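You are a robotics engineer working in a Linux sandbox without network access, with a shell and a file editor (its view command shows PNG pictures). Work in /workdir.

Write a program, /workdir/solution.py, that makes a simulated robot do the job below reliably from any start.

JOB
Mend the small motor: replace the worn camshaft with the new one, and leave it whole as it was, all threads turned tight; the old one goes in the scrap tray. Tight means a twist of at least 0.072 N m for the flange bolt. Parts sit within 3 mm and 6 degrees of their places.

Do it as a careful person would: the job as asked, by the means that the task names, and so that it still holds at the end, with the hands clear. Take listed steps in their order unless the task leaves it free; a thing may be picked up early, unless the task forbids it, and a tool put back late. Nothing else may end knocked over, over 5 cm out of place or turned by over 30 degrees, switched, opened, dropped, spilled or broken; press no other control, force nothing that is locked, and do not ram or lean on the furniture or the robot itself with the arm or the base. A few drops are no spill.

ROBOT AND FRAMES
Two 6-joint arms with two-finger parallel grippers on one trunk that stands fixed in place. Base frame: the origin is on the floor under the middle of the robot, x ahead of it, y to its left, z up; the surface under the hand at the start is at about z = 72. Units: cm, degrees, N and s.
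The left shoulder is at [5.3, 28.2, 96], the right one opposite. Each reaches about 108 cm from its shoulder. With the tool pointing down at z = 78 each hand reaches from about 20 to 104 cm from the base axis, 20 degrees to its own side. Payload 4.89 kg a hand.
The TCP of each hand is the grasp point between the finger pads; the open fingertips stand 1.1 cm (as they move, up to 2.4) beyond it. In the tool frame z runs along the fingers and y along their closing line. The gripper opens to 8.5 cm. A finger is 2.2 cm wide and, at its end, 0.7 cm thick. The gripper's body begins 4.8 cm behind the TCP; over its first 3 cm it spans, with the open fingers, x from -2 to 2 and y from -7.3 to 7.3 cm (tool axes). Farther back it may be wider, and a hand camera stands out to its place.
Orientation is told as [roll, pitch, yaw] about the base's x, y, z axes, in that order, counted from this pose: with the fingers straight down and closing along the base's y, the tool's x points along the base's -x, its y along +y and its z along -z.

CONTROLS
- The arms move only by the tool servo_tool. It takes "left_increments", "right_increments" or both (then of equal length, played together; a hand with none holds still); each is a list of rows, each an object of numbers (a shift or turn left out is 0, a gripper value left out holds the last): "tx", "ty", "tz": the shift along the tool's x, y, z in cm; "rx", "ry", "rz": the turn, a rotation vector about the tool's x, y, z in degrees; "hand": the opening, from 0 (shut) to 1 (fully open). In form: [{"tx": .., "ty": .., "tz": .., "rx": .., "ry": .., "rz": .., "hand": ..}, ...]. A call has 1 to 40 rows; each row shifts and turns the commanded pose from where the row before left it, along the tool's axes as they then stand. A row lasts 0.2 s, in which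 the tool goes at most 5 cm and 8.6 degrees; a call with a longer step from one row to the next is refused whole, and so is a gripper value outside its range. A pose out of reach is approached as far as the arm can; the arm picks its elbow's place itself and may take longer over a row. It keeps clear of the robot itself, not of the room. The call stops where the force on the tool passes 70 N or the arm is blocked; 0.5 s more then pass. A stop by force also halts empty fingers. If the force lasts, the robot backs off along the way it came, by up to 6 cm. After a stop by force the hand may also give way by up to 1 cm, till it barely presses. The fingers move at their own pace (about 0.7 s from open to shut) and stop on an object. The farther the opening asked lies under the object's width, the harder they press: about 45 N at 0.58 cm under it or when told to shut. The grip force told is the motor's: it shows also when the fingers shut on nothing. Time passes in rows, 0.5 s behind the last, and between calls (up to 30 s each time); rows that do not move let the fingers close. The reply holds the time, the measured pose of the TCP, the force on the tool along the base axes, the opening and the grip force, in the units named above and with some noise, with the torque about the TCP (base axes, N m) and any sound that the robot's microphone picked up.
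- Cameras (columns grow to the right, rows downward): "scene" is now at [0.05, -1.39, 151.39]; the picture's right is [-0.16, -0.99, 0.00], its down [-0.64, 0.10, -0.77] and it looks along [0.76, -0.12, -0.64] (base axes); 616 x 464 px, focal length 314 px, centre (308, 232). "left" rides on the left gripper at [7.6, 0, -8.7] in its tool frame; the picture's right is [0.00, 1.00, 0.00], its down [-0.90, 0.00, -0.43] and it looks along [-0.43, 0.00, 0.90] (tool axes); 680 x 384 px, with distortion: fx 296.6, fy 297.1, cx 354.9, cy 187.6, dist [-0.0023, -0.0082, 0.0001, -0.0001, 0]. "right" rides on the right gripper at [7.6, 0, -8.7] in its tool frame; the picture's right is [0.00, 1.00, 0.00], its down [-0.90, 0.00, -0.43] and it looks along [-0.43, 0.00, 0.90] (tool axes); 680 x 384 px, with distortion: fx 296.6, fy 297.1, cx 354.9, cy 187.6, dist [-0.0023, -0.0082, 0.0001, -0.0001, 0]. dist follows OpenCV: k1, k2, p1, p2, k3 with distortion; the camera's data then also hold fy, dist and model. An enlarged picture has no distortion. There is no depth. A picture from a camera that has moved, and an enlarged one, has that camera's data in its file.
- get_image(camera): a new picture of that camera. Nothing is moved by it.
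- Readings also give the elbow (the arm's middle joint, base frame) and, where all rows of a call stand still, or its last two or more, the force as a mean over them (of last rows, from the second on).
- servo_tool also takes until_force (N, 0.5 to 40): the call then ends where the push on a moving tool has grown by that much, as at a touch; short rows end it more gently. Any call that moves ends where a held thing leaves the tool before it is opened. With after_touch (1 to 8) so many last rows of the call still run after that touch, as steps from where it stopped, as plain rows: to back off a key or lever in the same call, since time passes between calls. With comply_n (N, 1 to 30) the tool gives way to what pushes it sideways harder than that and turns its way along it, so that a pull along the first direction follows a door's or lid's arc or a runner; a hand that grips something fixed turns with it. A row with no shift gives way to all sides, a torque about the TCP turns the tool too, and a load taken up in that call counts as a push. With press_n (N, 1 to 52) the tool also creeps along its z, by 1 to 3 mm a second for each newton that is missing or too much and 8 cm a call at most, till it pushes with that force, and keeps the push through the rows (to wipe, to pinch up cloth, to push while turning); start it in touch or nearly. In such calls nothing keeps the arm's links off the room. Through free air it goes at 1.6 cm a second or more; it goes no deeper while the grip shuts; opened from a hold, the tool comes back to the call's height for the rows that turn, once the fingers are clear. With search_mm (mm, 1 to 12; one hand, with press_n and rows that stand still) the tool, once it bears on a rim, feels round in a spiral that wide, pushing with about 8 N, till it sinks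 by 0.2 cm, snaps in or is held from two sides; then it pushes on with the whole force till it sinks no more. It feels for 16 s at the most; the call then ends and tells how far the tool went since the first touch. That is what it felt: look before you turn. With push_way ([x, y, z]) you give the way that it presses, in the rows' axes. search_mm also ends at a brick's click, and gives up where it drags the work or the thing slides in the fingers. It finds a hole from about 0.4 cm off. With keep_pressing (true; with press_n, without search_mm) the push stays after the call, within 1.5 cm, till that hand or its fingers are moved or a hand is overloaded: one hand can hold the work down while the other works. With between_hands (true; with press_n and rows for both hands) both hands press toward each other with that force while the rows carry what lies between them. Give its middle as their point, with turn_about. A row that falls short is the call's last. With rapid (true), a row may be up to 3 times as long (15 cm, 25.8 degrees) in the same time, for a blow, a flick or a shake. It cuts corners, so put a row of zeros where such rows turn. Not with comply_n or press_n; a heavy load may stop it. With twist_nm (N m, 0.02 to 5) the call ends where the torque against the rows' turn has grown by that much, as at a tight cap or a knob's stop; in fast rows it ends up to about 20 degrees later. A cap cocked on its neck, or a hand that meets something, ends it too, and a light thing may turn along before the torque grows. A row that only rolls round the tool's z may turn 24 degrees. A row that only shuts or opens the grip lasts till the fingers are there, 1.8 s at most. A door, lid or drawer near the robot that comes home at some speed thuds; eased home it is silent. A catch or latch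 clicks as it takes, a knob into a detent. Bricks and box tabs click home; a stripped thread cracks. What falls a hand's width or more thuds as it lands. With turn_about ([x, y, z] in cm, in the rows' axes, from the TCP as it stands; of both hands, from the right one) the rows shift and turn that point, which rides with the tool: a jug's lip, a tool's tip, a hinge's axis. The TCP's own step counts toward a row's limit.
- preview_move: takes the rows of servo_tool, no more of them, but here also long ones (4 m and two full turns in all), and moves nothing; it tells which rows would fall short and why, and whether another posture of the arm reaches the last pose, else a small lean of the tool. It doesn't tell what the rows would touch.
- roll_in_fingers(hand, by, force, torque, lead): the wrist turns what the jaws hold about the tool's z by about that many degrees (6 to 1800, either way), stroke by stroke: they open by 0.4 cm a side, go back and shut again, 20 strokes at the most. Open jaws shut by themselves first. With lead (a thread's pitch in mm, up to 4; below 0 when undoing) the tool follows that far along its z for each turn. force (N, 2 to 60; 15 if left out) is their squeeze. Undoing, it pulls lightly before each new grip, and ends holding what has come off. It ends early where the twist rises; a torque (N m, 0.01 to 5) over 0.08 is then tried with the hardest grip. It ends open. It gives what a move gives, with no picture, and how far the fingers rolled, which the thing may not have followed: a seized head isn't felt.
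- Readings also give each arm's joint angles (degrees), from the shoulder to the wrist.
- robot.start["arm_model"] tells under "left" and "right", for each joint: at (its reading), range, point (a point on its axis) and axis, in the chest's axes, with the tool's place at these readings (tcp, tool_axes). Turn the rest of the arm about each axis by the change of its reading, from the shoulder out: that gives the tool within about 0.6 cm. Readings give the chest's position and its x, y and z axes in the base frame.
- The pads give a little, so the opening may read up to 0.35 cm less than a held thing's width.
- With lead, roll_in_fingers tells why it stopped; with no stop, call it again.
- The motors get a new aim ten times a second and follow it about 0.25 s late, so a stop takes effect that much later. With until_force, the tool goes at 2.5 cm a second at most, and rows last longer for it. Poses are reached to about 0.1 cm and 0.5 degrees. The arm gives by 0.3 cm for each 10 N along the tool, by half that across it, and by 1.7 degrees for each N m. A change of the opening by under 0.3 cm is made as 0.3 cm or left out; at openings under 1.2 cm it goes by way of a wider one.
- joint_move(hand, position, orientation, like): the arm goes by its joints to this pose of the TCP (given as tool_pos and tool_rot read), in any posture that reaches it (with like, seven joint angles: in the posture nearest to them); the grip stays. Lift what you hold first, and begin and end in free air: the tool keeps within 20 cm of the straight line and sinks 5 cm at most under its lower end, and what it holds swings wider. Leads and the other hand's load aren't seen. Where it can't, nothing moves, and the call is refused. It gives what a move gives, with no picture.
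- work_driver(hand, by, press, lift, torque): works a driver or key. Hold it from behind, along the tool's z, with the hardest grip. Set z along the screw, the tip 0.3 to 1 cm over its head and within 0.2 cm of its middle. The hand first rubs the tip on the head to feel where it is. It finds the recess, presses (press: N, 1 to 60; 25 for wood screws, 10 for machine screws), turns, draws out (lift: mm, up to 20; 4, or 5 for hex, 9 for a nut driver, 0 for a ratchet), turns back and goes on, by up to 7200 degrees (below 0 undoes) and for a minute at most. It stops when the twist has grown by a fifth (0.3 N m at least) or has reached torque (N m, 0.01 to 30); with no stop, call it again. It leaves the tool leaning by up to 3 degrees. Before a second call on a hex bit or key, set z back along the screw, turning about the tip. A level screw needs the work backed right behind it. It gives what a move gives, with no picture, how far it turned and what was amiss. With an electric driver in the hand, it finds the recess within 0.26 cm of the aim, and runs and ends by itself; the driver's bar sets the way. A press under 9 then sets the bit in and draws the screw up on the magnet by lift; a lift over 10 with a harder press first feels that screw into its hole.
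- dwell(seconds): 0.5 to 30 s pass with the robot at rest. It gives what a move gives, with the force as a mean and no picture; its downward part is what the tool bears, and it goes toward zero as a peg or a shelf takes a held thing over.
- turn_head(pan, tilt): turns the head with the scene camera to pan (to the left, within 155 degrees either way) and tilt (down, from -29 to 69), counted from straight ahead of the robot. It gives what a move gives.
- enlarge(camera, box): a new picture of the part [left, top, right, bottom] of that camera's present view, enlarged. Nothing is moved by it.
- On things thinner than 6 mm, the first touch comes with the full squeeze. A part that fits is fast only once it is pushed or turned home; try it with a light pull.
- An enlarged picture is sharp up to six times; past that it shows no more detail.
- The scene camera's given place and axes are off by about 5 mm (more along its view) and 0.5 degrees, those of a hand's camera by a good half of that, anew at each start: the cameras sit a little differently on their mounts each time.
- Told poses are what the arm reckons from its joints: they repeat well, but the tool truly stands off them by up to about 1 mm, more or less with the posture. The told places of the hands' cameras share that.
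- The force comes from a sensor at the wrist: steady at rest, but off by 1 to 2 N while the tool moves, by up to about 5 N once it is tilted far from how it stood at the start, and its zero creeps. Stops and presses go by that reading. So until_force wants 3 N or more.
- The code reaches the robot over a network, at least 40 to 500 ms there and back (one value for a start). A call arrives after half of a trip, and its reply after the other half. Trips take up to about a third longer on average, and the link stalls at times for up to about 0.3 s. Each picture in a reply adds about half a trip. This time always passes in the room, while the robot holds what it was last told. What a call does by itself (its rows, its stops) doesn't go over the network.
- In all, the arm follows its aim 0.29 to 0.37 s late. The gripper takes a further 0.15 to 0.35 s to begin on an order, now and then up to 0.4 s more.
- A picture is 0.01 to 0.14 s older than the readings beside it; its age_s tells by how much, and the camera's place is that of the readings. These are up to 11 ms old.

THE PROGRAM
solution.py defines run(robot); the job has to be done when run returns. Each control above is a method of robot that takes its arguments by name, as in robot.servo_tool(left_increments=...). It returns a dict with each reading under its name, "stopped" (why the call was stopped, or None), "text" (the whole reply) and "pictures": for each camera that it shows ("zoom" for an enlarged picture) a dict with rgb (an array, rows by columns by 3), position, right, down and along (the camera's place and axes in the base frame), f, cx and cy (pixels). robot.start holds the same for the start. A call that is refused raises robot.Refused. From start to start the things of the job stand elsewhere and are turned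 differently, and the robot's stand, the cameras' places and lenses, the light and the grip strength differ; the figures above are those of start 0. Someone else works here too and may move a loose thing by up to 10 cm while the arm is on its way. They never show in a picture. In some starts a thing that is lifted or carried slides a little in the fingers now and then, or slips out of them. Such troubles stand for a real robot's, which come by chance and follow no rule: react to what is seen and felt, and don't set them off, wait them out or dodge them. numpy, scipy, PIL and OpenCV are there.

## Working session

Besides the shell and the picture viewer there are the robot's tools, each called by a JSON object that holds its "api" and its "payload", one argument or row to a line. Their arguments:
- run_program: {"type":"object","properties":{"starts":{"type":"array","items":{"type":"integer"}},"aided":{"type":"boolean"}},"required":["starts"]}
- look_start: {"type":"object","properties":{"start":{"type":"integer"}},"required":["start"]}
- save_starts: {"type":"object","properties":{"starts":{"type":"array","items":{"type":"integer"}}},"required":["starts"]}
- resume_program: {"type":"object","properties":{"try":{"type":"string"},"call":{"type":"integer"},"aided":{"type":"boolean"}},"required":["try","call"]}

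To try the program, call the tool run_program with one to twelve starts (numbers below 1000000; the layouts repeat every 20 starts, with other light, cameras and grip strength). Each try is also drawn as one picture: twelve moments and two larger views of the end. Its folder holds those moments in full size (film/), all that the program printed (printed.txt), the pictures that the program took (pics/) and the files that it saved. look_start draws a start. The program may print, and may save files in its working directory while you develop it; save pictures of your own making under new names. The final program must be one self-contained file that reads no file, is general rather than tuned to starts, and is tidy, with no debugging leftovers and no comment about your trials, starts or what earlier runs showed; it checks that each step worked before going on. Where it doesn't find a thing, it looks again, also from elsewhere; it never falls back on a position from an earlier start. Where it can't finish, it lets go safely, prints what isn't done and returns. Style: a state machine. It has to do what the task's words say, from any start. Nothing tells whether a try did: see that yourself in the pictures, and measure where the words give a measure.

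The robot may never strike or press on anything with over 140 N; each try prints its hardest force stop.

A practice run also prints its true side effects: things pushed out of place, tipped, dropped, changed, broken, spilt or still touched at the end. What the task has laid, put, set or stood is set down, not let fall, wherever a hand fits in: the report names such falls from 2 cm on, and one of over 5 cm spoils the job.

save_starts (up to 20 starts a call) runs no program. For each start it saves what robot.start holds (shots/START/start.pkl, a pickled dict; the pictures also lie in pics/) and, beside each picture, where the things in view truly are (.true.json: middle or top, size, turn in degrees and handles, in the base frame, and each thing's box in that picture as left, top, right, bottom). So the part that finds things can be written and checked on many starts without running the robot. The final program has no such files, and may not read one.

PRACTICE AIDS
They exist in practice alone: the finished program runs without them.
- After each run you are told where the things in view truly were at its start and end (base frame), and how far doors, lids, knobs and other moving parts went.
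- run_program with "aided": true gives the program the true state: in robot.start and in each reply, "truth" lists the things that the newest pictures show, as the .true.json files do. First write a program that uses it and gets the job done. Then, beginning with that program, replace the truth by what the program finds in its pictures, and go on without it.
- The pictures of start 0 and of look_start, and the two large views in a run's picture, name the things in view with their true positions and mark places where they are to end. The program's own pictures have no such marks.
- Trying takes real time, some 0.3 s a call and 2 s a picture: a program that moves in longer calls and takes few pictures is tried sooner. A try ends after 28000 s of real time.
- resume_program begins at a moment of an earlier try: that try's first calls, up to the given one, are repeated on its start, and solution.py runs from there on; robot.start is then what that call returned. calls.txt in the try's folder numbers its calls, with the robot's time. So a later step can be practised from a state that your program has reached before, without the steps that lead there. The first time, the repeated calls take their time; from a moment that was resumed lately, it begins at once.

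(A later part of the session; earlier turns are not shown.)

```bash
            raise Trouble('the scrap tray is not to be seen')
        self.expect(WORN, self.cam_seat, likeliest=False)
        place = self.find(hand, WORN)
        self.take(hand, WORN, place, self.facing_crank(hand, place))

        # The hand leans over, away from the motor, till the camshaft lies on its gear and foot.
        aside = toward(self.tray[3] + 90)
        aside *= np.sign(aside @ (self.tray - self.motor)[:3])
        lying = np.r_[self.tray[:3] + 2.8 * aside + 1.7 * UP, bearing(aside), 55 * np.cross(UP, aside)[:2]]
        hand.move(hand.pose_at(levelled(self.tray - [6, 0, 0, 0], hand.pose[2]), 0), pace=2)
        hand.move(raised(lying, 11), pace=2)
        hand.move(raised(lying, 2.5), pace=2)
        if not hand.move(raised(lying, -1.5), pace=0.2, touch=3):
            raise Trouble('the floor of the tray is not where it should be')
        self.release(hand)
        hand.move(hand.pose - np.r_[4 * hand.axes[:, 2], 0, 0, 0], gap=3.5, pace=1.5)
        hand.move(raised(hand.pose, 8))
        if tray_filling(self.overlook(hand, self.tray), self.tray) < 0.04:
            raise Trouble('the worn camshaft is not in the tray')
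        return State.FIT_NEW

    def fit_new(self):
        hand = self.right
        self.motor = self.measure(hand, CASE, self.motor)
        seat = self.cam_seat
        mark = levelled(self.motor, seat[2])
        self.travel(hand, hand.pose_at(levelled(seat, self.clearance + 2), seat[3]), FULL_GAP)
        mark, score = search([hand.look(mark, 4)], CRANK_DOT, mark, 2, 0.03)
        if score < 0.7:
            raise Trouble('the red dot on the crank gear is not to be seen')
        seat[3] = bearing(mark - seat)
        place = self.find(hand, NEW)
        grip = self.take(hand, NEW, place, hand.heading(place) + wrap(place[3] - hand.heading(place), 180))
        place = self.fit_in(hand, grip, seat, 4.0)
        if abs(wrap(place[3] - seat[3])) > 3:
            raise Trouble('the red dots do not face each other')
        return State.FIT_COLLAR

    def fit_collar(self):
        seat = np.r_[self.places[NEW][0][:3] + COLLAR_SEAT * UP, self.cam_seat[3]]
        grip = self.take_collar()
        if np.linalg.norm(grip[4:]) > 2:
            self.set_down(self.right, grip, self.parking[COLLAR])
            grip = self.take_collar()
        self.fit_in(self.right, grip, seat, 3.8)
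        return State.FIT_COVER

    def fit_cover(self):
        self.motor = self.measure(self.left, CASE, self.motor)
        place = self.find(self.left, COVER)
        grip = self.take(self.left, COVER, place, place[3] + 12)
        place = self.fit_in(self.left, grip, self.motor, 8.0)
        if abs(wrap(place[3] - self.motor[3])) > 1.5:
            raise Trouble('the cover sits askew')
        self.motor, self.bolts = place, list(BOLT_HEADS)
        return State.TIGHTEN_BOLT

    def tighten_bolt(self):
        head, rise = self.next_bolt()
        spanner = Spanner(self.left, head)
        spanner.run(-360 * np.clip(rise - 0.05, 0, THREAD_LENGTH - 0.04) / THREAD_PITCH, twist_nm=0.14)
        for _ in range(5):
            if spanner.stroke(-300, pace=4, twist_nm=0.08) and spanner.is_tight():
                break
        else:
            raise Trouble('a bolt does not get tight')
        spanner.let_go()
        if self.next_bolt()[1] > 0.2:
            raise Trouble('a bolt has jammed short of its seat')
        self.bolts.pop(0)
        return State.TIGHTEN_BOLT if self.bolts else State.WITHDRAW

    def withdraw(self):
        for hand in (self.left, self.right):
            self.send_home(hand)

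    # ---- where things are

    @property
    def board(self):
        return self.motor[2] - MOTOR_HEIGHT

    @property
    def clearance(self):
        """The height at which empty fingers pass over the motor."""
        return self.motor[2] + CRANK_TOP + 1

    @property
    def cam_seat(self):
        point = at(self.motor, CAM_SEAT)
        return np.r_[point, bearing(self.motor[:3] - point)]

    def facing_crank(self, hand, place):
        """A yaw at which the fingers close across the line from a place to the crank."""
        return hand.heading(place) + wrap(bearing(self.motor - place) - hand.heading(place), 180)

    def expect(self, part, place, likeliest=True):
        others = [known for known in self.places[part] if apart(known, place) > 1]
        self.places[part] = [place] + others if likeliest else others + [place]

    def overlook(self, hand, place, swing=0):
        """A wide picture from high over a place."""
        yaw = hand.heading(place) + swing
        point = levelled(place, self.clearance + 7)[:3] - 3 * toward(yaw)
        self.travel(hand, hand.pose_at(point, yaw), FULL_GAP)
        return hand.look(place, 30)

    def inspect(self, hand, part, guess):
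        """The place of a part near the guess, from two sides; None if it is not there."""
        point = raised(guess, part.hover)
        if apart(point, self.motor) < 18:
            point[2] = max(point[2], self.clearance)
        views = []
        for swing in (-50, 50):
            self.travel(hand, hand.pose_at(point, hand.heading(point) + swing), max(part.opening, part.radius / 1.42))
            views.append(hand.look(guess, part.radius))
        place, score = locate(views, part, guess)
        return place if score > part.least else None

    def measure(self, hand, part, guess):
        place = self.inspect(hand, part, guess)
        if place is None:
            raise Trouble(f'the {part.name} is not to be seen where it should be')
        return place

    def guesses(self, hand, part):
        """Where a part may be: where it was or was going, then whatever looks like it round there."""
        yield from list(self.places[part])
        last = levelled(self.places[part][0], self.board - BOARD_HEIGHT / 2 + part.foot)
        avoid = [(self.motor, 8)] + [(self.places[NEW][0], 3)] * (part is not NEW)
        lookouts = [(last, swing) for swing in (0, 110, -110)]
        lookouts += [(last + np.r_[15 * toward(angle), 0], 0) for angle in range(0, 360, 90)]
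        model, grain, yaws = part.sketch
        for centre, swing in lookouts:
            view = self.overlook(hand, centre, swing)
            for _ in range(2):
                guess, score = search([view], model, centre, 14, grain, yaws, avoid=avoid)
                if score > 0.42:
                    yield guess
                    avoid.append((guess, 1.5))

    def find(self, hand, part):
        for guess in self.guesses(hand, part):
            place = self.inspect(hand, part, guess)
            if place is not None:
                self.expect(part, place)
                return place
        raise Trouble(f'the {part.name} is not to be found')

    def next_bolt(self):
        """The head of the bolt whose turn it is, and how far it stands over its seat."""
        seat = np.r_[at(self.motor, self.bolts[0]), 0]
        head = self.measure(self.left, BOLT, seat)
        return head, head[2] - seat[2]

    # ---- moving and handling

    def send_home(self, hand):
        if np.linalg.norm((hand.pose - hand.rest)[:3]) > 2:
            if hand.pose[2] < self.clearance + 2:
                hand.move(hand.pose_at(levelled(hand.pose, self.clearance + 2), hand.pose[3]))
            hand.move(hand.rest)

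    def travel(self, hand, pose, gap):
        """Take an empty hand to a pose, clear of the motor and with the other hand out of the way."""
        self.send_home(self.right if hand is self.left else self.left)
        if apart(hand.pose, pose) > 2 or pose[2] >= self.clearance:
            if hand.pose[2] < self.clearance - 0.3:
                hand.move(hand.pose_at(levelled(hand.pose, self.clearance), hand.pose[3]))
            if pose[2] < self.clearance:
                hand.move(hand.pose_at(levelled(pose, self.clearance), pose[3]), gap)
        hand.move(pose, gap)

    def take(self, hand, part, place, yaw, lean=None):
        """Grip a part from over it and lift it.  Returns the hand's pose less the part's place."""
        pose = hand.pose_at(raised(place, -part.depth), yaw)
        if lean is not None:
            pose[4:] = lean
        back = np.r_[turn([*pose[4:], 0]) @ UP, 0, 0, 0]
        ready = pose + back * (part.depth + part.top + 1)
        hand.move(levelled(ready, hand.pose[2]), gap=part.opening)
        hand.move(ready, pace=2)
        hand.settle(ready)
        model, grain, _ = part.passes[-1]
        if search([hand.look(place, part.radius)], model, place, 0.25, grain)[1] < 0.75 * part.least:
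            raise Trouble(f'the {part.name} is no longer where it was')
        if hand.move(pose + 0.5 * back, pace=0.4, touch=5):
            raise Trouble(f'something is in the way round the {part.name}')
        if hand.move(pose, pace=0.08, touch=3):
            hand.move(levelled(pose, hand.pose[2] + 0.05))
        hand.grip(0)
        if not hand.holds(part):
            raise Trouble(f'the fingers have missed the {part.name}')
        pose = np.r_[pose[:2], hand.pose[2:]]
        hand.load = part
        if hand.move(raised(pose, 2) + back, pace=0.25, touch=15):
            hand.move(pose, pace=0.25, touch=15)
            self.release(hand)
            raise Trouble(f'the {part.name} does not come up')
        hand.move(levelled(pose + back, self.motor[2] + part.carry - part.depth), pace=1.5)
        return pose - np.r_[place, 0, 0]

    def take_collar(self):
        """Take the collar; close beside the motor the hand leans away from the wall to do so."""
        hand = self.right
        place = self.find(hand, COLLAR)
        wall = placed(polygon(WALL_OUTSIDE, 0, 1), self.motor)[:, :3]
        nearest = wall[np.argmin(apart(wall.T, place))]
        if place[2] < self.board + 2 and apart(nearest, place) < 5.5:
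            place[3] = bearing(nearest - place[:3])
            return self.take(hand, COLLAR, place, place[3], 20 * toward(place[3] - 90)[:2])
        place[3] = self.facing_crank(hand, place)
        return self.take(hand, COLLAR, place, place[3])

    def carry(self, hand, grip, place, height):
        """Bring the held part to a height over a place.  Returns the pose that puts it there."""
        pose = np.r_[place, 0, 0] + grip
        self.expect(hand.load, place)
        hand.move(levelled(pose, max(hand.pose[2], pose[2] + height)), pace=2)
        hand.move(raised(pose, height), pace=2)
        return pose

    def release(self, hand):
        part, hand.load = hand.load, None
        hand.grip(part.opening)

    def set_down(self, hand, grip, place):
        part = hand.load
        pose = self.carry(hand, grip, place, 2)
        if not hand.move(raised(pose, -2), pace=0.15, touch=4):
            raise Trouble(f'nothing bears the {part.name}')
        self.release(hand)
        hand.move(raised(hand.pose, part.depth + part.top + 2), pace=1.5)

    def fit_in(self, hand, grip, seat, lead):
        """Lower the held part into its seat, feeling for the way over the last lead cm.

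        Returns the place where it is then seen.
        """
        part = hand.load
        pose = self.carry(hand, grip, seat, lead)
        hand.settle(raised(pose, lead))
        for attempt in range(4):
            hand.move(raised(pose, -0.5), pace=0.2, touch=5)
            if hand.pose[2] < pose[2] + (0.6 if attempt else 0.2):
                break
            hand.play(STILL, press_n=8, search_mm=3)
            hand.play([{'rz': angle} for angle in (1, 1, -1, -1, -1, -1, 1, 1)], press_n=4)
            pose[:2] = hand.pose[:2]
        else:
            raise Trouble(f'the {part.name} does not go into its seat')
        self.release(hand)
        hand.move(levelled(hand.pose, self.clearance), pace=1.5)
        place = self.measure(hand, part, seat)
        self.expect(part, place)
        if apart(place, seat) > 0.2 or abs(place[2] - seat[2]) > 0.25:
            raise Trouble(f'the {part.name} is not home in its seat')
        return place

    def free_hands(self):
        """After a trouble: set down what is still held, note where a lost part fell, and open."""
        self.rig.call('dwell', seconds=1.5)
        for hand in (self.left, self.right):
            part = hand.load
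            if part and hand.holds(part):
                hand.move(levelled(hand.pose, self.motor[2] + part.carry - part.depth), pace=1.5)
                grip = np.r_[0, 0, -part.depth, hand.pose[3] - self.parking[part][3], 0, 0]
                self.set_down(hand, grip, self.parking[part])
            elif part:
                if apart(hand.pose, self.motor) > 8:
                    floor = self.board - BOARD_HEIGHT / 2
                    self.expect(part, np.r_[hand.pose[:2], floor + part.foot, self.motor[3]])
                self.release(hand)
            elif hand.read('grasp_force') > 5:
                hand.grip(min(float(hand.read('finger_gap')) + 1, FULL_GAP))


def run(robot):
    Repair(robot).run()
E
cat > dev/trace.py <<'E'


# ======== dev tracing (not part of the final program)
import builtins, traceback, time
_L=[None,None,None]
def _log(*a):
    builtins.print('[%.0f]'%_L[1].rig.reading['clock'],*a,file=_L[0]); _L[0].flush()
def _f(v,n=2): return '['+' '.join('%g'%x for x in np.round(np.array(v,float).ravel(),n))+']'
def print(*a): builtins.print(*a); _log('PRINT',*a)
def _wrap(obj,name,fn):
    old=obj[name] if isinstance(obj,dict) else getattr(obj,name)
    def new(*a,**k): return fn(old,*a,**k)
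    if isinstance(obj,dict): obj[name]=new
    else: setattr(obj,name,new)
def _truth(part,p):
    key={'bolt':'bolt','cover':'cover','collar':'collar','worn camshaft':'worn','new camshaft':'new cam'}.get(part.name,'zzz')
    ts=[t for t in (_L[2] or []) if key in t['name'] and 'centre' in t]
    if not ts: return ''
    t=min(ts,key=lambda t:apart(t['centre'],p)); off={'bolt':(0,0,2.45),'cover':(-1.0,-.1,.2),'collar':(0,0,.3)}.get(key,(0,0,1.53))
    q=np.r_[t['centre'],t['yaw']]; q[:3]=at(q,off); d=p-q; d[3]={'bolt':wrap(d[3],60),'cover':wrap(d[3]-90),'collar':0}.get(key,wrap(d[3]))
    return 'err'+_f(d)+' tilt %s'%t.get('tilt')
def _locate(old,views,part,guess):
    t=time.process_time(); p,s=old(views,part,guess); _log('LOCATE',part.name,_f(p),'d',_f(p-guess),'score %.2f'%s,_truth(part,p),'%.1fs'%(time.process_time()-t)); return p,s
def _search(old,*a,**k):
    import sys
    r=old(*a,**k); c=sys._getframe(2).f_code.co_name
    if c not in('locate','calibrate_mount'): _log('SEARCH',c,_f(r[0]),'score %.2f'%r[1])
    return r
def _val(n):
    def f(old,*a,**k):
        r=old(*a,**k); _log(n,*[_f(x) for x in (r if isinstance(r,tuple) else [r])]); return r
    return f
def _play(old,h,rows,**k):
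    import sys
    fr=sys._getframe(2); c=fr.f_code.co_name+'<'+fr.f_back.f_code.co_name
    try: return old(h,rows,**k)
    finally:
        r=h.rig.reading; extra=[l for l in r['text'].split('\n') if not l.startswith(('left_','right_','clock','chest','head pan','left joints','right joints'))]
        _log('  ',h.side[0],c,len(rows),_f(h.pose[:3]),_f(h.pose[3:],1),'F',_f(h.read('force')),'T',h.read('wrist_torque')[2],'gap',h.read('finger_gap'),k or '',' | '.join(extra)[:110].replace('the force on the tool changed by as much as was asked','force').split('; the commanded')[0])
def _state(n):
    def f(old,s): _log('==',n); return old(s)
    return f
_wrap(globals(),'locate',_locate); _wrap(globals(),'search',_search); _wrap(Hand,'play',_play)
for _n in ('calibrate_mount','clutter','tray_filling'): _wrap(globals(),_n,_val(_n))
for _s in State: _wrap(Repair,_s.name.lower(),_state(_s.name))
class _Spy:
    def __init__(s,r): s._r=r
    def __getattr__(s,n):
        a=getattr(s._r,n)
        if n not in('get_image','enlarge'): return a
        def f(**k):
            r=a(**k); _L[2]=r.get('truth'); return r
        return f
def _hook(job): pass
def run(robot):
    _L[0]=open('log.txt','w'); _L[1]=Repair(_Spy(robot)); _hook(_L[1])
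    try: _L[1].run()
    except Exception: print(traceback.format_exc()[-700:])
E
cat > dev/build.sh <<'E'
cd /workdir; cat src/[a-e]_*.py "$@" > solution.py; python3 -c "import solution" && wc -l solution.py
E
sh dev/build.sh dev/trace.py; cat > tmp/a.py <<'E'
exec(open('dev/dv.py').read())
for s in (0,1,3):
    v=V(files(s,'scene','009')[2]); im,seen=v.plan(np.r_[O(s)[:2]+[50,-5],72,0],60,.5); print(s,np.exp(im[50:70].mean((0,2)))[::4].round())
    v=V(files(s,'zoom','009')[0]); print([round(clutter(v,M(s)+p,r),3) for p,r in (([1.7,22.5,-14.1,0],8.4),([-15,-8,-15.6,0],2.5),([0,0,-14.1,0],8),([-5,-23,-14.1,0],3))])
for s,v in nth(17,R): print(round(tray_filling(v,O(s)+[91.5,-23.2,76.7,0]),3),round(tray_filling(V(files(s,'right')[4]),O(s)+[91.5,-23.2,76.7,0]),3),end='; ')
E
python3 tmp/a.py
```

```text
1077 solution.py
0 [137. 131. 127. 122. 121. 116. 110. 101.  88.  75. 116. 124. 160. 196. 199. 202. 204. 210. 205. 208. 216. 218. 219. 218. 201. 143. 151. 139. 134. 131. 144.]
[np.float64(0.079), np.float64(0.0), np.float64(0.256), np.float64(0.347)]
1 [103. 106. 112. 116. 119. 137. 133. 128. 122. 116. 106.  96. 103. 176. 208. 215. 212. 211. 211. 208. 207. 214. 217. 220. 215. 194. 123. 144. 135. 136. 134.]
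[np.float64(0.036), np.float64(0.0), np.float64(0.349), np.float64(0.295)]
3 [ 92.  93. 130. 130. 126. 125. 122. 118. 110.  96. 110. 116. 139. 161. 162. 161. 160. 163. 159. 163. 170. 172. 173. 173. 159. 120. 124. 114. 107. 107. 118.]
[np.float64(0.025), np.float64(0.0), np.float64(0.215), np.float64(0.311)]
0.196 0.0; 0.136 0.0; 0.198 0.0; 0.194 0.0; 0.188 0.0; 0.198 0.0; 0.202 0.0; 0.21 0.0; 0.189 0.0; 
```

```bash
cd /workdir && ls && wc -l src/*.py dev/*.py && cat dev/build.sh && cat src/a_head.py src/b_vision.py
```

```text
dev
pics
runs
shots
solution.py
src
start0
tmp
   65 src/a_head.py
  188 src/b_vision.py
  137 src/c_parts.py
  218 src/d_hand.py
  411 src/e_job.py
   34 dev/cam.py
   57 dev/dv.py
   17 dev/e1.py
   23 dev/e2.py
    8 dev/e3.py
   75 dev/e4.py
   78 dev/e5.py
  136 dev/e6.py
  110 dev/e7.py
  102 dev/lib0.py
  122 dev/lib1.py
   16 dev/mont.py
   35 dev/sift.py
   58 dev/trace.py
 1890 total
cd /workdir; cat src/[a-e]_*.py "$@" > solution.py; python3 -c "import solution" && wc -l solution.py
"""Swap the worn camshaft of the small motor for the new one.

The left hand undoes the four bolts, which stay standing in the cover, and lifts the cover aside.
The right hand takes off the thrust collar, lays the worn camshaft in the scrap tray, fits the new
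one dot to dot and puts the collar back.  The left hand closes the cover and tightens the bolts.

Lengths are in cm and angles in degrees.  A place is [x, y, z, yaw] in the base frame; a pose of a
hand is the place of its fingertips followed by its lean, a turn about x and y.
"""
from collections import Counter
from dataclasses import dataclass
from enum import Enum

import cv2
import numpy as np
from scipy.spatial.transform import Rotation

UP = np.array([0.0, 0.0, 1.0])


def turn(vector):
    """Rotation matrix of a rotation vector."""
    return Rotation.from_rotvec(vector, degrees=True).as_matrix()


def unit(vector):
    return vector / np.maximum(np.linalg.norm(vector, axis=-1, keepdims=True), 1e-9)


def wrap(angle, period=360.0):
    return (angle + period / 2) % period - period / 2


def bearing(vector):
    return np.degrees(np.arctan2(vector[1], vector[0]))


def toward(angle):
    """Level unit vector with the given bearing."""
    return turn(angle * UP)[:, 0]


def apart(a, b):
    """Level distance of two points."""
    return np.hypot(a[0] - b[0], a[1] - b[1])


def at(place, point):
    """A point of a part, given in the part's own frame, in the base frame."""
    return place[:3] + turn(place[3] * UP) @ np.asarray(point, float)


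def raised(place, height):
    return np.r_[place[:2], place[2] + height, place[3:]]


def levelled(place, z):
    return np.r_[place[:2], z, place[3:]]


def spread(limit, step):
    """Evenly spaced values from -limit to limit."""
    return step * np.arange(-int(limit / step), int(limit / step) + 1)


# ------------------------------------------------------------------ outlines
# An outline is an array of rows [point, tangent]; it runs anticlockwise round what it bounds.

def ring(centre, radius, count=32):
    angles = np.linspace(0, 2 * np.pi, count, endpoint=False)
    outward = np.c_[np.cos(angles), np.sin(angles), np.zeros(count)]
    return np.c_[np.asarray(centre) + radius * outward, np.cross(UP, outward)]


def path(corners, spacing):
    rows = []
    for a, b in zip(np.array(corners[:-1], float), np.array(corners[1:], float)):
        count = max(1, int(np.linalg.norm(b - a) / spacing))
        rows += [np.r_[a + (b - a) * (i + 1) / (count + 1), unit(b - a)] for i in range(count)]
    return np.array(rows)


def polygon(corners, z, spacing):
    return path([(x, y, z) for x, y in [*corners, corners[0]]], spacing)


def moved(outline, rotation, shift=0.0):
    return np.c_[outline[:, :3] @ rotation.T + shift, outline[:, 3:] @ rotation.T]


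def placed(outline, place):
    return moved(outline, turn(place[3] * UP), place[:3])


def fanned(outline, angles):
    return np.vstack([moved(outline, turn(angle * UP)) for angle in angles])


# ------------------------------------------------------------------ vision
# A cue weighs the log colour channels so that the inside of an outline is the brighter side;
# ANY takes edges of any kind.  A model is a list of (outline, cue).

DARK = np.array([[-1, -1, -1]]) / 3
YELLOW = np.array([[0.5, 0.5, -1]])
RED = np.array([[1.0, -1, 0]])
ANY = np.vstack([DARK, YELLOW, RED])


class View:
    """A picture, as seen by a pinhole camera at a known place."""

    def __init__(self, picture, mount):
        self.focal = np.array([picture['f'], picture.get('fy') or picture['f']], float)
        self.centre = np.array([picture['cx'], picture['cy']]) - 0.5
        rgb = np.ascontiguousarray(picture['rgb'], np.float32)
        self.size = np.array(rgb.shape[1::-1])
        if picture.get('dist') is not None:
            lens = np.r_[np.c_[np.diag(self.focal), self.centre], [UP]]
            maps = cv2.initUndistortRectifyMap(lens, np.array(picture['dist'], float), None, lens,
                                               rgb.shape[1::-1], cv2.CV_32FC1)
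            rgb = cv2.remap(rgb, *maps, cv2.INTER_LINEAR, borderMode=cv2.BORDER_REPLICATE)
        self.log = np.log(rgb + 25)
        self.told_eye = np.array(picture['position'], float)
        self.told_axes = np.array([picture[key] for key in ('right', 'down', 'along')], float)
        self.remount(mount)

    def remount(self, mount):
        """Correct the told camera place by a shift and a turn in the camera's own axes."""
        self.eye = self.told_eye + mount[:3] @ self.told_axes
        self.axes = turn(mount[3:]) @ self.told_axes
        return self

    def project(self, points):
        local = (points - self.eye) @ self.axes.T
        return local[..., :2] / np.maximum(local[..., 2:], 0.1) * self.focal + self.centre

    def onto(self, points, z):
        """Where the sight lines through the points cross the level z."""
        rays = points - self.eye
        return self.eye + rays * (z - self.eye[2]) / rays[..., 2:]

    def shows(self, pixels):
        return np.all((pixels > 2) & (pixels < self.size - 3), axis=-1)

    def scale(self, point):
        """Pixels per cm at a point."""
        return self.focal[0] / np.linalg.norm(point[:3] - self.eye)

    def sample(self, pixels, blur):
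        pixels = np.clip(pixels, -10, 5000).astype(np.float32)
        return cv2.remap(cv2.GaussianBlur(self.log, (0, 0), blur), pixels, None, cv2.INTER_LINEAR,
                         borderMode=cv2.BORDER_REPLICATE)

    def plan(self, centre, cells, grain):
        """A level square seen from above (x along the rows), and which cells are in the picture."""
        ticks = np.arange(-cells, cells + 1) * grain
        grid = np.stack([*np.meshgrid(ticks, ticks), np.zeros((len(ticks),) * 2)], -1)
        pixels = self.project(grid + centre[:3])
        return self.sample(pixels, max(0.5, 0.5 * grain * self.scale(centre))), self.shows(pixels)

    def scores(self, model, guess, cells, grain, yaws):
        """How well edges run along the model, for each yaw and each cell round the guess."""
        def flatten(outline, yaw):
            outline = placed(outline, guess + [0, 0, 0, yaw])
            points = self.onto(outline[:, :3], guess[2])
            along = unit(self.onto(outline[:, :3] + 0.01 * outline[:, 3:], guess[2]) - points)
            return np.rint((points - guess[:3]) / grain).astype(int), 1j * along[:, 0] - along[:, 1]

        def planes(field):
            return np.dstack([field.real, field.imag]).astype(np.float32)

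        flats = [[flatten(outline, yaw) for yaw in yaws] for outline, _ in model]
        rim = max(np.abs(spots).max() for turns in flats for spots, _ in turns)
        image, seen = self.plan(guess, cells + rim, grain)
        image = cv2.GaussianBlur(image, (0, 0), 0.8)
        slopes = np.gradient(image, axis=1) + 1j * np.gradient(image, axis=0)
        total = np.zeros((len(yaws), 2 * cells + 1, 2 * cells + 1))
        for (_, cue), turns in zip(model, flats):
            slope, power = slopes @ cue.T, min(len(cue), 2)
            strength = np.sqrt((np.abs(slope) ** 2).sum(-1) + 0.02 ** 2)
            field = planes((slope ** power).sum(-1) / strength ** power * seen)
            for layer, (spots, inward) in zip(total, turns):
                stamp = np.zeros((2 * rim + 1,) * 2, complex)
                np.add.at(stamp, (spots[:, 1] + rim, spots[:, 0] + rim), inward ** power)
                layer += cv2.matchTemplate(field, planes(stamp), cv2.TM_CCORR)
        return total / sum(len(outline) for outline, _ in model)

    def snap(self, outline, cue, reach):
        """The edges within reach of an outline: which rows have one, its pixel and its normal."""
        pixels = self.project(outline[:, :3])
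        along = unit(self.project(outline[:, :3] + 0.01 * outline[:, 3:]) - pixels)
        inward = np.c_[along[:, 1], -along[:, 0]]
        count = max(4, int(2 * reach * self.scale(outline.mean(0))))
        steps = np.arange(-count - 2, count + 3) / 2
        profile = self.sample(pixels[:, None] + steps[:, None] * inward[:, None], 1.0) @ cue.T
        slope = profile[:, 2:] - profile[:, :-2]
        slope = slope[..., 0] if len(cue) == 1 else np.linalg.norm(slope, axis=-1)
        before, here, after, steps = slope[:, :-2], slope[:, 1:-1], slope[:, 2:], steps[2:-2]
        peaks = np.where((here >= before) & (here > after) & (here > 0.008), here, 0)
        pick = np.arange(len(pixels)), np.argmax(peaks * np.exp(-(2.5 * steps / count) ** 2), 1)
        bend = np.minimum(before[pick] - 2 * here[pick] + after[pick], -1e-6)
        offset = steps[pick[1]] + 0.25 * (before[pick] - after[pick]) / bend
        found = (peaks[pick] > 0) & self.shows(pixels)
        return found, (pixels + offset[:, None] * inward)[found], inward[found]


def search(views, model, guess, span, grain, yaws=(0,), lifts=(0,), avoid=()):
    """The place within span of the guess where the model fits the views best, and its score.

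    avoid lists discs (centre, radius) that are left out.
    """
    cells = int(span / grain)
    xs, ys = np.meshgrid(*(middle + grain * np.arange(-cells, cells + 1) for middle in guess[:2]))
    best = guess, -1.0
    for lift in lifts:
        level = guess + [0, 0, lift, 0]
        total = np.mean([view.scores(model, level, cells, grain, yaws) for view in views], axis=0)
        for centre, radius in avoid:
            total[:, apart((xs, ys), centre) < radius] = -1
        k, j, i = np.unravel_index(np.argmax(total), total.shape)
        if total[k, j, i] > best[1]:
            best = np.array([xs[j, i], ys[j, i], level[2], level[3] + yaws[k]]), total[k, j, i]
    return best


def fit(layout, start, freedom, reaches):
    """Adjust parameters till the (view, outline, cue) triples of layout lie on the edges seen.

    freedom tells how far each parameter is expected to stray from start.
    """
    start, freedom = np.asarray(start, float), np.asarray(freedom, float)
    change, identity = np.zeros(len(start)), np.eye(len(start))

    def misses(x, edges):
        return np.concatenate([
            ((view.project(outline[found, :3]) - pixels) * normals).sum(1)
            / view.scale(outline.mean(0))
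            for (view, outline, _), (found, pixels, normals)
            in zip(layout(start + x * freedom), edges)])

    for reach in reaches:
        edges = [view.snap(outline, cue, reach)
                 for view, outline, cue in layout(start + change * freedom)]
        miss, step = misses(change, edges), np.zeros(len(start))
        slopes = np.column_stack([1000 * (misses(change + nudge / 1000, edges) - miss)
                                  for nudge in identity])
        for tolerance in reach * np.array([1, 0.7, 0.5, 0.35, 0.35]):
            weighted = slopes.T * 100 / (1 + ((miss + slopes @ step) / tolerance) ** 2) ** 2
            step = -np.linalg.solve(weighted @ slopes + identity, weighted @ miss + change)
        change = change + step
    return start + change * freedom
```

```bash
cd /workdir && cat src/c_parts.py src/d_hand.py
```

```text
# ------------------------------------------------------------------ the parts
# The motor's frame, which the cover shares, lies on the crank's axis in the cover's top face.
# A camshaft's lies in the top face of its gear, with x toward the red dot; the others' on their top.

BOLT_HEADS = [(7.68, -4.23, 1.0), (-7.55, 6.66, 1.0), (-3.78, -10.11, 1.0), (5.77, 8.09, 1.0)]
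WALL_OUTSIDE = [(7.15, 6.44), (5.61, 7.56), (-5.65, 7.55), (-7.0, 6.37), (-7.0, -5.94),
                (-3.55, -9.55), (2.25, -9.8), (7.14, -4.03)]
WALL_INSIDE = [(6.49, 6.05), (5.2, 6.94), (-4.95, 6.95), (-6.44, 5.44), (-6.42, -5.69),
               (-3.28, -8.98), (1.99, -9.2), (6.53, -3.79)]
CAM_SEAT = (-1.21, -4.82, -3.17)
COLLAR_SEAT = 0.89      # over the gear's face
CRANK_TOP = 4.4
MOTOR_HEIGHT = 14.1     # of the cover's face over the board
BOARD_HEIGHT = 1.5
TRAY_HEIGHT = 3.2       # of its rim over the board
THREAD_LENGTH = 0.75
THREAD_PITCH = 0.125

COVER_MODEL = [
    (np.vstack([polygon(WALL_OUTSIDE, 0, 0.6), ring((*CAM_SEAT[:2], 0.61), 1.25, 12),
                fanned(polygon([(3, -0.14), (6, -0.14), (6, 0.14), (3, 0.14)], 0.15, 0.9),
                       (3.9, 50.1, 96.2, 186.4, -50.8))]), ANY),
    (np.vstack([ring((0, 0, 1.44), 1.77, 40), ring((-3.82, 4.22, 0.99), 1.14, 28)]), DARK)]
CASE_MODEL = [
    (np.vstack([ring((x, y, -2.8), 0.94, 12) for x, y, _ in BOLT_HEADS]
               + [ring((0, 0, CRANK_TOP), 0.8, 12)]), ANY),
    (np.vstack([polygon(WALL_OUTSIDE, -2.8, 0.6), polygon(WALL_INSIDE, -2.8, 0.6)]), DARK)]
BOLT_MODEL = [
    (np.vstack([polygon([0.68 * toward(angle)[:2] for angle in range(0, 360, 60)], 0, 0.1),
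                ring((0, 0, -0.79), 0.85, 24)]), ANY)]
COLLAR_MODEL = [(np.vstack([ring((0, 0, 0), 1.19), ring((0, 0, 0), 0.75)]), ANY)]
COPPER_RING = [(ring((0, 0, -0.2), 1.22), YELLOW), (ring((0, 0, -0.2), 0.66, 20), -YELLOW)]
TOOTH = np.vstack([path([(3.05, -0.16, 0), (3.38, -0.05, 0)], 1),
                   path([(3.38, 0.05, 0), (3.05, 0.16, 0)], 1)])
CAM_DOT = [(ring((2.09, 0, -0.1), 0.39), RED)]
CAM_MODEL = CAM_DOT + [
    (np.vstack([fanned(TOOTH, (np.arange(44) + 0.5) * 360 / 44), ring((0, 0, -0.02), 2.72, 40),
                ring((0, 0, 3.28), 0.54, 24), ring((0, 0, 3.07), 0.7, 24)]), ANY)]
SHAFT_END = [(ring((0, 0, 3.15), 0.65, 16), ANY)]
GEAR = SHAFT_END + [(ring((0, 0, -0.2), 3.27, 48), ANY)]
YELLOW_GEAR = SHAFT_END + [(ring((0, 0, -0.2), 3.27, 48), YELLOW)]
CAM_PASSES = [(GEAR, 0.18, [0]), (GEAR + CAM_DOT, 0.12, spread(179, 5)),
              (CAM_MODEL, 0.035, spread(13.5, 1.5))]
CRANK_DOT = [(ring((0, 0, -0.08), 0.22), RED)]
TRAY_MODEL = [(polygon([(8.4, -7.3), (8.4, 7.3), (-8.4, 7.3), (-8.4, -7.3)], 0, 0.8), RED)]


@dataclass(frozen=True, eq=False)
class Part:
    name: str
    radius: float           # what a picture of it has to show
    hover: float            # height of the fingertips over it for a close look
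    passes: list            # (model, grain, yaws) from coarse to fine
    least: float            # score from which it counts as seen
    sketch: tuple = ()      # (model, grain, yaws) to spot it from afar
    width: float = 0.0      # between the fingers
    opening: float = 8.5    # of the fingers round it
    depth: float = 0.0      # of the fingertips under its origin, in the grip
    top: float = 0.0        # its height over its origin
    foot: float = 0.0       # its origin's height over what it stands on
    carry: float = 0.0      # its height over the motor's origin on the way


CASE = Part('open case', 12, 8.5, [(CASE_MODEL, 0.1, spread(4.5, 1.5))], 0.5)
BOLT = Part('bolt', 2.5, 3.5, [(BOLT_MODEL, 0.07, spread(30, 10)), (BOLT_MODEL, 0.03, spread(9, 3))],
            0.42, width=1.2, opening=2.1, depth=0.6)
COVER = Part('cover', 12, 8.5, [(COVER_MODEL, 0.2, spread(9, 3)), (COVER_MODEL, 0.08, spread(2, 1))],
             0.42, (COVER_MODEL, 0.25, spread(179, 3)),
             width=4.8, opening=5.7, depth=-0.1, top=2.4, foot=2.8, carry=9.3)
COLLAR = Part('collar', 3.5, 5, [(COLLAR_MODEL, 0.07, [0]), (COLLAR_MODEL, 0.035, [0])],
              0.45, (COPPER_RING, 0.12, [0]),
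              width=2.4, opening=3.6, depth=0.7, foot=0.6, carry=5.9)
WORN, NEW = (Part(name, 6, 7.5, CAM_PASSES, 0.33, (gear, 0.2, [0]),
                  width=1.4, opening=2.6, depth=-0.8, top=3.3, foot=6.33, carry=6.5)
             for name, gear in (('worn camshaft', GEAR), ('new camshaft', YELLOW_GEAR)))


def locate(views, part, guess):
    """The place of a part that lies within about 2 cm of the guess, and how well it shows."""
    place, span = guess, 2.0
    for model, grain, yaws in part.passes:
        place, _ = search(views, model, place, span, grain, yaws, spread(span, 4 * grain))
        span = 3.5 * grain

    def layout(x):
        return [(view, placed(outline, x), cue) for view in views for outline, cue in model]

    place = fit(layout, place, [0.5, 0.5, 0.5, 10], grain * np.array([2.5, 1.8, 1.3]))
    return search(views, model, place, 0, grain)


def finger_model(gap):
    """The pale strips on the sides of the fully open fingers, in the tool's frame."""
    strips, ends = [], []
    for side in (1, -1):
        inner, outer = side * (gap / 2 + 0.184), side * (gap / 2 + 0.712)
        corners = [(inner, 0.746), (inner, -2.67), (outer, -2.67), (outer, -0.75)]
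        strips.append(path([(1.095, y, z) for y, z in corners[::side]], 0.1))
        ends.append(path([(1.095, inner, 0.746), (1.095, outer, 0.746)], 0.07))
    return [(np.vstack(strips), -DARK), (np.vstack(ends), ANY)]


def calibrate_mount(views, fingers, motor):
    """A hand camera's mount, the motor's place and its score, from views of cover and fingers.

    fingers holds the finger model for each view, in the base frame.
    """
    middle = np.r_[fingers[0][0][0][:, :3].mean(0), 0]
    model = [(moved(outline, np.eye(3), -middle[:3]), cue) for outline, cue in fingers[0]]
    seen, _ = search([views[0].remount(np.zeros(6))], model, middle, 1.2, 0.04,
                     lifts=spread(1.4, 0.15))
    mount = np.r_[views[0].told_axes @ (middle - seen)[:3], 0, 0, 0]
    views = [view.remount(mount) for view in views]
    motor, _ = search(views, COVER_MODEL, motor, 4, 0.15, spread(4.5, 1.5), spread(3, 0.5))

    def layout(x):
        cover = [(placed(outline, x), cue) for outline, cue in COVER_MODEL]
        return [(view.remount(x[4:]), *piece)
                for view, hand in zip(views, fingers) for piece in cover + hand]

    x = fit(layout, np.r_[motor, mount], [1, 1, 1, 3] + [0.3] * 6, (0.3, 0.2, 0.15, 0.1, 0.1))
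    return (x[4:], *search([view.remount(x[4:]) for view in views], COVER_MODEL, x[:4], 0, 0.08))


def clutter(view, place, radius):
    """The share of a level square that shows strong edges."""
    image, seen = view.plan(place, int(radius / 0.3), 0.3)
    edges = np.linalg.norm(np.gradient(image, axis=(0, 1)), axis=(0, 3)) > 0.15
    return np.mean(edges | ~seen)


def tray_filling(view, tray):
    """The share of the tray's inside that is not red."""
    redness = view.plan(tray, 30, 0.2)[0] @ RED[0]
    return np.mean(redness < 0.6 * np.median(redness))


# ------------------------------------------------------------------ the robot

FINGERS_DOWN = np.diag([-1.0, 1.0, -1.0])
FULL_GAP = 8.5
FINGERTIP = 2.4         # beyond the TCP
WRIST_LIMIT = 170
STILL = [{}, {}]


class Trouble(Exception):
    """A step did not work."""


class Rig:
    """The robot, its latest readings and its cameras."""

    def __init__(self, robot):
        self.robot, self.reading = robot, robot.start

    def call(self, control, **arguments):
        self.reading = getattr(self.robot, control)(**arguments)

    def picture(self, camera, mount):
        return View(self.robot.get_image(camera=camera)['pictures'][camera], mount)

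    def close_up(self, camera, mount, whole, point, radius):
        """A new picture of what lies round a point; whole is the camera's full view."""
        half = np.maximum(radius * whole.scale(point) / whole.size[1], 1 / 12) * whole.size
        if half[1] > 0.4 * whole.size[1]:
            return self.picture(camera, mount)
        middle = np.clip(whole.project(point[:3]), half, whole.size - half)
        box = [int(edge) for edge in np.r_[middle - half, middle + half]]
        return View(self.robot.enlarge(camera=camera, box=box)['pictures']['zoom'], mount)

    def gaze(self, point, radius):
        """Turn the head to a point and take a picture of what lies round it."""
        sight = point[:3] - self.robot.start['pictures']['scene']['position']
        tilt = np.degrees(np.arctan2(-sight[2], np.hypot(*sight[:2])))
        self.call('turn_head', pan=float(bearing(sight)), tilt=float(min(tilt, 68)))
        return self.close_up('scene', np.zeros(6), self.picture('scene', np.zeros(6)), point, radius)


class Hand:
    """One arm with its gripper and camera."""

    def __init__(self, rig, side):
        self.rig, self.side = rig, side
        self.sign = 1 if side == 'left' else -1
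        self.shoulder = np.array([6.0, 42.0 * self.sign, 96.0])
        self.rest = np.array([55.0, 38.0 * self.sign, 104, 0, 0, 0])
        self.mount = np.zeros(6)
        self.load = None
        self.lens = View(rig.reading['pictures'][side], self.mount)     # kept in the tool's frame
        self.lens.eye = (self.lens.eye - self.read('tool_pos')) @ self.axes
        self.lens.axes = self.lens.axes @ self.axes

    def read(self, name):
        return np.array(self.rig.reading[f'{self.side}_{name}'], float)

    @property
    def axes(self):
        told = Rotation.from_euler('xyz', self.read('tool_rot'), degrees=True)
        return told.as_matrix() @ FINGERS_DOWN

    @property
    def wrist(self):
        return self.sign * self.read('joint angles')[6]

    @property
    def pose(self):
        axes = self.axes
        lean = unit(np.cross(axes[:, 2], UP)) * np.degrees(np.arccos(min(-axes[2, 2], 1)))
        rough = self.wrist - self.sign * self.read('joint angles')[0]
        yaw = rough + wrap(bearing(turn(-lean) @ -axes[:, 0]) - rough)
        return np.r_[self.read('tool_pos') + FINGERTIP * axes[:, 2], yaw, lean[:2]]

    def heading(self, point):
        """The yaw at which the wrist is in the middle of its range, over a point."""
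        offset = np.arcsin(13.3 / max(apart(point, self.shoulder), 13.3))
        return bearing(point[:2] - self.shoulder[:2]) + self.sign * np.degrees(offset)

    def pose_at(self, point, yaw=None):
        """The pose with the fingertips at a point, as upright as the arm's reach allows."""
        heading = self.heading(point)
        for angle in np.arange(0, 30, 0.25):
            lean = angle * toward(heading - 90)
            back = turn(lean) @ UP
            flange = point[:3] + 26.6 * back
            ahead = toward(self.heading(flange))
            span = flange - 10 * unit(np.cross(np.cross(UP, ahead), back)) - self.shoulder
            if np.hypot(span @ ahead, span[2]) < 81.3:
                break
        return np.r_[point[:3], heading if yaw is None else yaw, lean[:2]]

    def play(self, rows, **limits):
        """Run rows; tells whether one of the limits ended them."""
        for first in range(0, len(rows), 40):
            self.rig.call('servo_tool', **{f'{self.side}_increments': rows[first:first + 40]}, **limits)
            stopped = self.rig.reading['stopped']
            if self.load and ('left the tool' in str(stopped) or not self.holds(self.load)):
                raise Trouble(f'the {self.load.name} slipped out of the fingers')
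            if stopped and not limits:
                raise Trouble(f'the {self.side} hand was stopped: {stopped}')
            if stopped:
                return True
        return False

    def move(self, pose, gap=None, pace=3.5, touch=None):
        """Go straight to a pose, pace cm a row; with touch (N), tells whether it met something."""
        start, heading = self.pose, self.heading(pose)
        way = pose - start
        way[3] = heading + np.clip(wrap(pose[3] - heading), -WRIST_LIMIT, WRIST_LIMIT) - start[3]
        count = int(max(np.linalg.norm(way[:3]) / pace, np.linalg.norm(way[3:]) / 8)) + 1
        shares = np.ones(count) if touch or count == 1 else np.r_[0.3, 0.7, np.ones(count - 1), 0.6, 0.25]
        position, axes, rows = self.read('tool_pos'), self.axes, []
        for share in np.cumsum(shares) / shares.sum():
            step = start + share * way
            next_axes = turn([*step[4:], 0]) @ turn(step[3] * UP) @ FINGERS_DOWN
            next_position = step[:3] - FINGERTIP * next_axes[:, 2]
            row = np.r_[(next_position - position) @ axes,
                        Rotation.from_matrix(axes.T @ next_axes).as_rotvec(degrees=True)]
            rows.append(dict(zip(('tx', 'ty', 'tz', 'rx', 'ry', 'rz'), row.tolist())))
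            position, axes = next_position, next_axes
        if gap is not None:
            rows[0]['hand'] = gap / FULL_GAP
        return self.play(rows, **({'until_force': touch} if touch else {}))

    def settle(self, pose):
        """Take up what a move has fallen short of a pose."""
        for _ in range(2):
            miss = self.pose - pose
            if np.linalg.norm(miss[:3]) > 0.06 or np.linalg.norm(wrap(miss[3:])) > 0.5:
                self.move(pose)

    def grip(self, gap):
        self.play([{'hand': gap / FULL_GAP}])

    def holds(self, part):
        return abs(self.read('finger_gap') - part.width) < 0.3 and self.read('grasp_force') > 5

    def spin(self, angle, rise=0.0, pace=24, **limits):
        """Roll anticlockwise, as seen from above."""
        count = int(abs(angle) / pace) + 1
        return self.play([{'rz': float(-angle / count), 'tz': float(-rise / count)}] * count, **limits)

    def look(self, point, radius):
        self.play(STILL)
        local = (point[:3] - self.read('tool_pos')) @ self.axes
        return self.rig.close_up(self.side, self.mount, self.lens, local, radius)


class Spanner:
    """A hand that turns a bolt by the flats of its head, stroke by stroke."""

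    STROKE_END = 150
    TIGHT = 0.15        # N m; twice what is asked, to stand clear of the sensor's noise

    def __init__(self, hand, head):
        self.hand = hand
        self.pose = levelled(hand.pose_at(raised(head, 0.6), head[3]), head[2] - BOLT.depth)
        self.pose[3] = hand.pose[3] + wrap(head[3] - hand.pose[3], 60)
        self.turned = 0.0
        self.idle_twist = 0.0
        hand.move(raised(self.pose, 1.3), gap=BOLT.opening)
        hand.settle(raised(self.pose, 1.3))
        if hand.move(self.pose, pace=0.25, touch=5):
            raise Trouble('the fingers do not go over the head of the bolt')

    def stroke(self, angle, pace=24, **limits):
        """Take a fresh grip and turn by up to angle; tells whether a limit ended the stroke."""
        hand, way = self.hand, np.sign(angle)
        back = -way * 60 * ((WRIST_LIMIT - 8 + way * hand.wrist) // 60)
        hand.grip(BOLT.opening)
        hand.spin(back)
        self.pose[3] += back
        hand.settle(self.pose)
        self.idle_twist = hand.read('wrist_torque')[2]
        hand.grip(0)
        if not hand.holds(BOLT):
            raise Trouble('the fingers have missed the bolt')
        angle = way * min(abs(angle), self.STROKE_END - way * hand.wrist)
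        stopped = hand.spin(angle, angle / 360 * THREAD_PITCH, pace, **limits)
        self.follow()
        return stopped

    def follow(self):
        angle = self.hand.pose[3] - self.pose[3]
        self.pose[2:4] += angle / 360 * THREAD_PITCH, angle
        self.turned += angle

    def run(self, angle, **limits):
        """Turn on by angle in quick strokes, or till a limit ends one."""
        goal = self.turned + angle
        for _ in range(int(abs(angle) / 240) + 1):
            if abs(goal - self.turned) < 20 or self.stroke(goal - self.turned, **limits):
                return

    def is_free(self):
        """Whether the gripped bolt follows a light pull."""
        self.hand.play([{'tz': -0.3}] + STILL)
        pull = -self.hand.read('force')[2]
        self.hand.play([{'tz': 0.3}])
        return pull < 2.5

    def is_tight(self):
        """Whether the gripped bolt, turned on in small steps, comes to bear the full twist."""
        for _ in range(10):
            self.hand.play([{'rz': 2.0}] + 2 * STILL)
            self.follow()
            if self.hand.read('wrist_torque')[2] - self.idle_twist > self.TIGHT:
                return True
        return False

    def let_go(self):
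        self.hand.grip(BOLT.opening)
        self.hand.move(raised(self.pose, 1.5))
```

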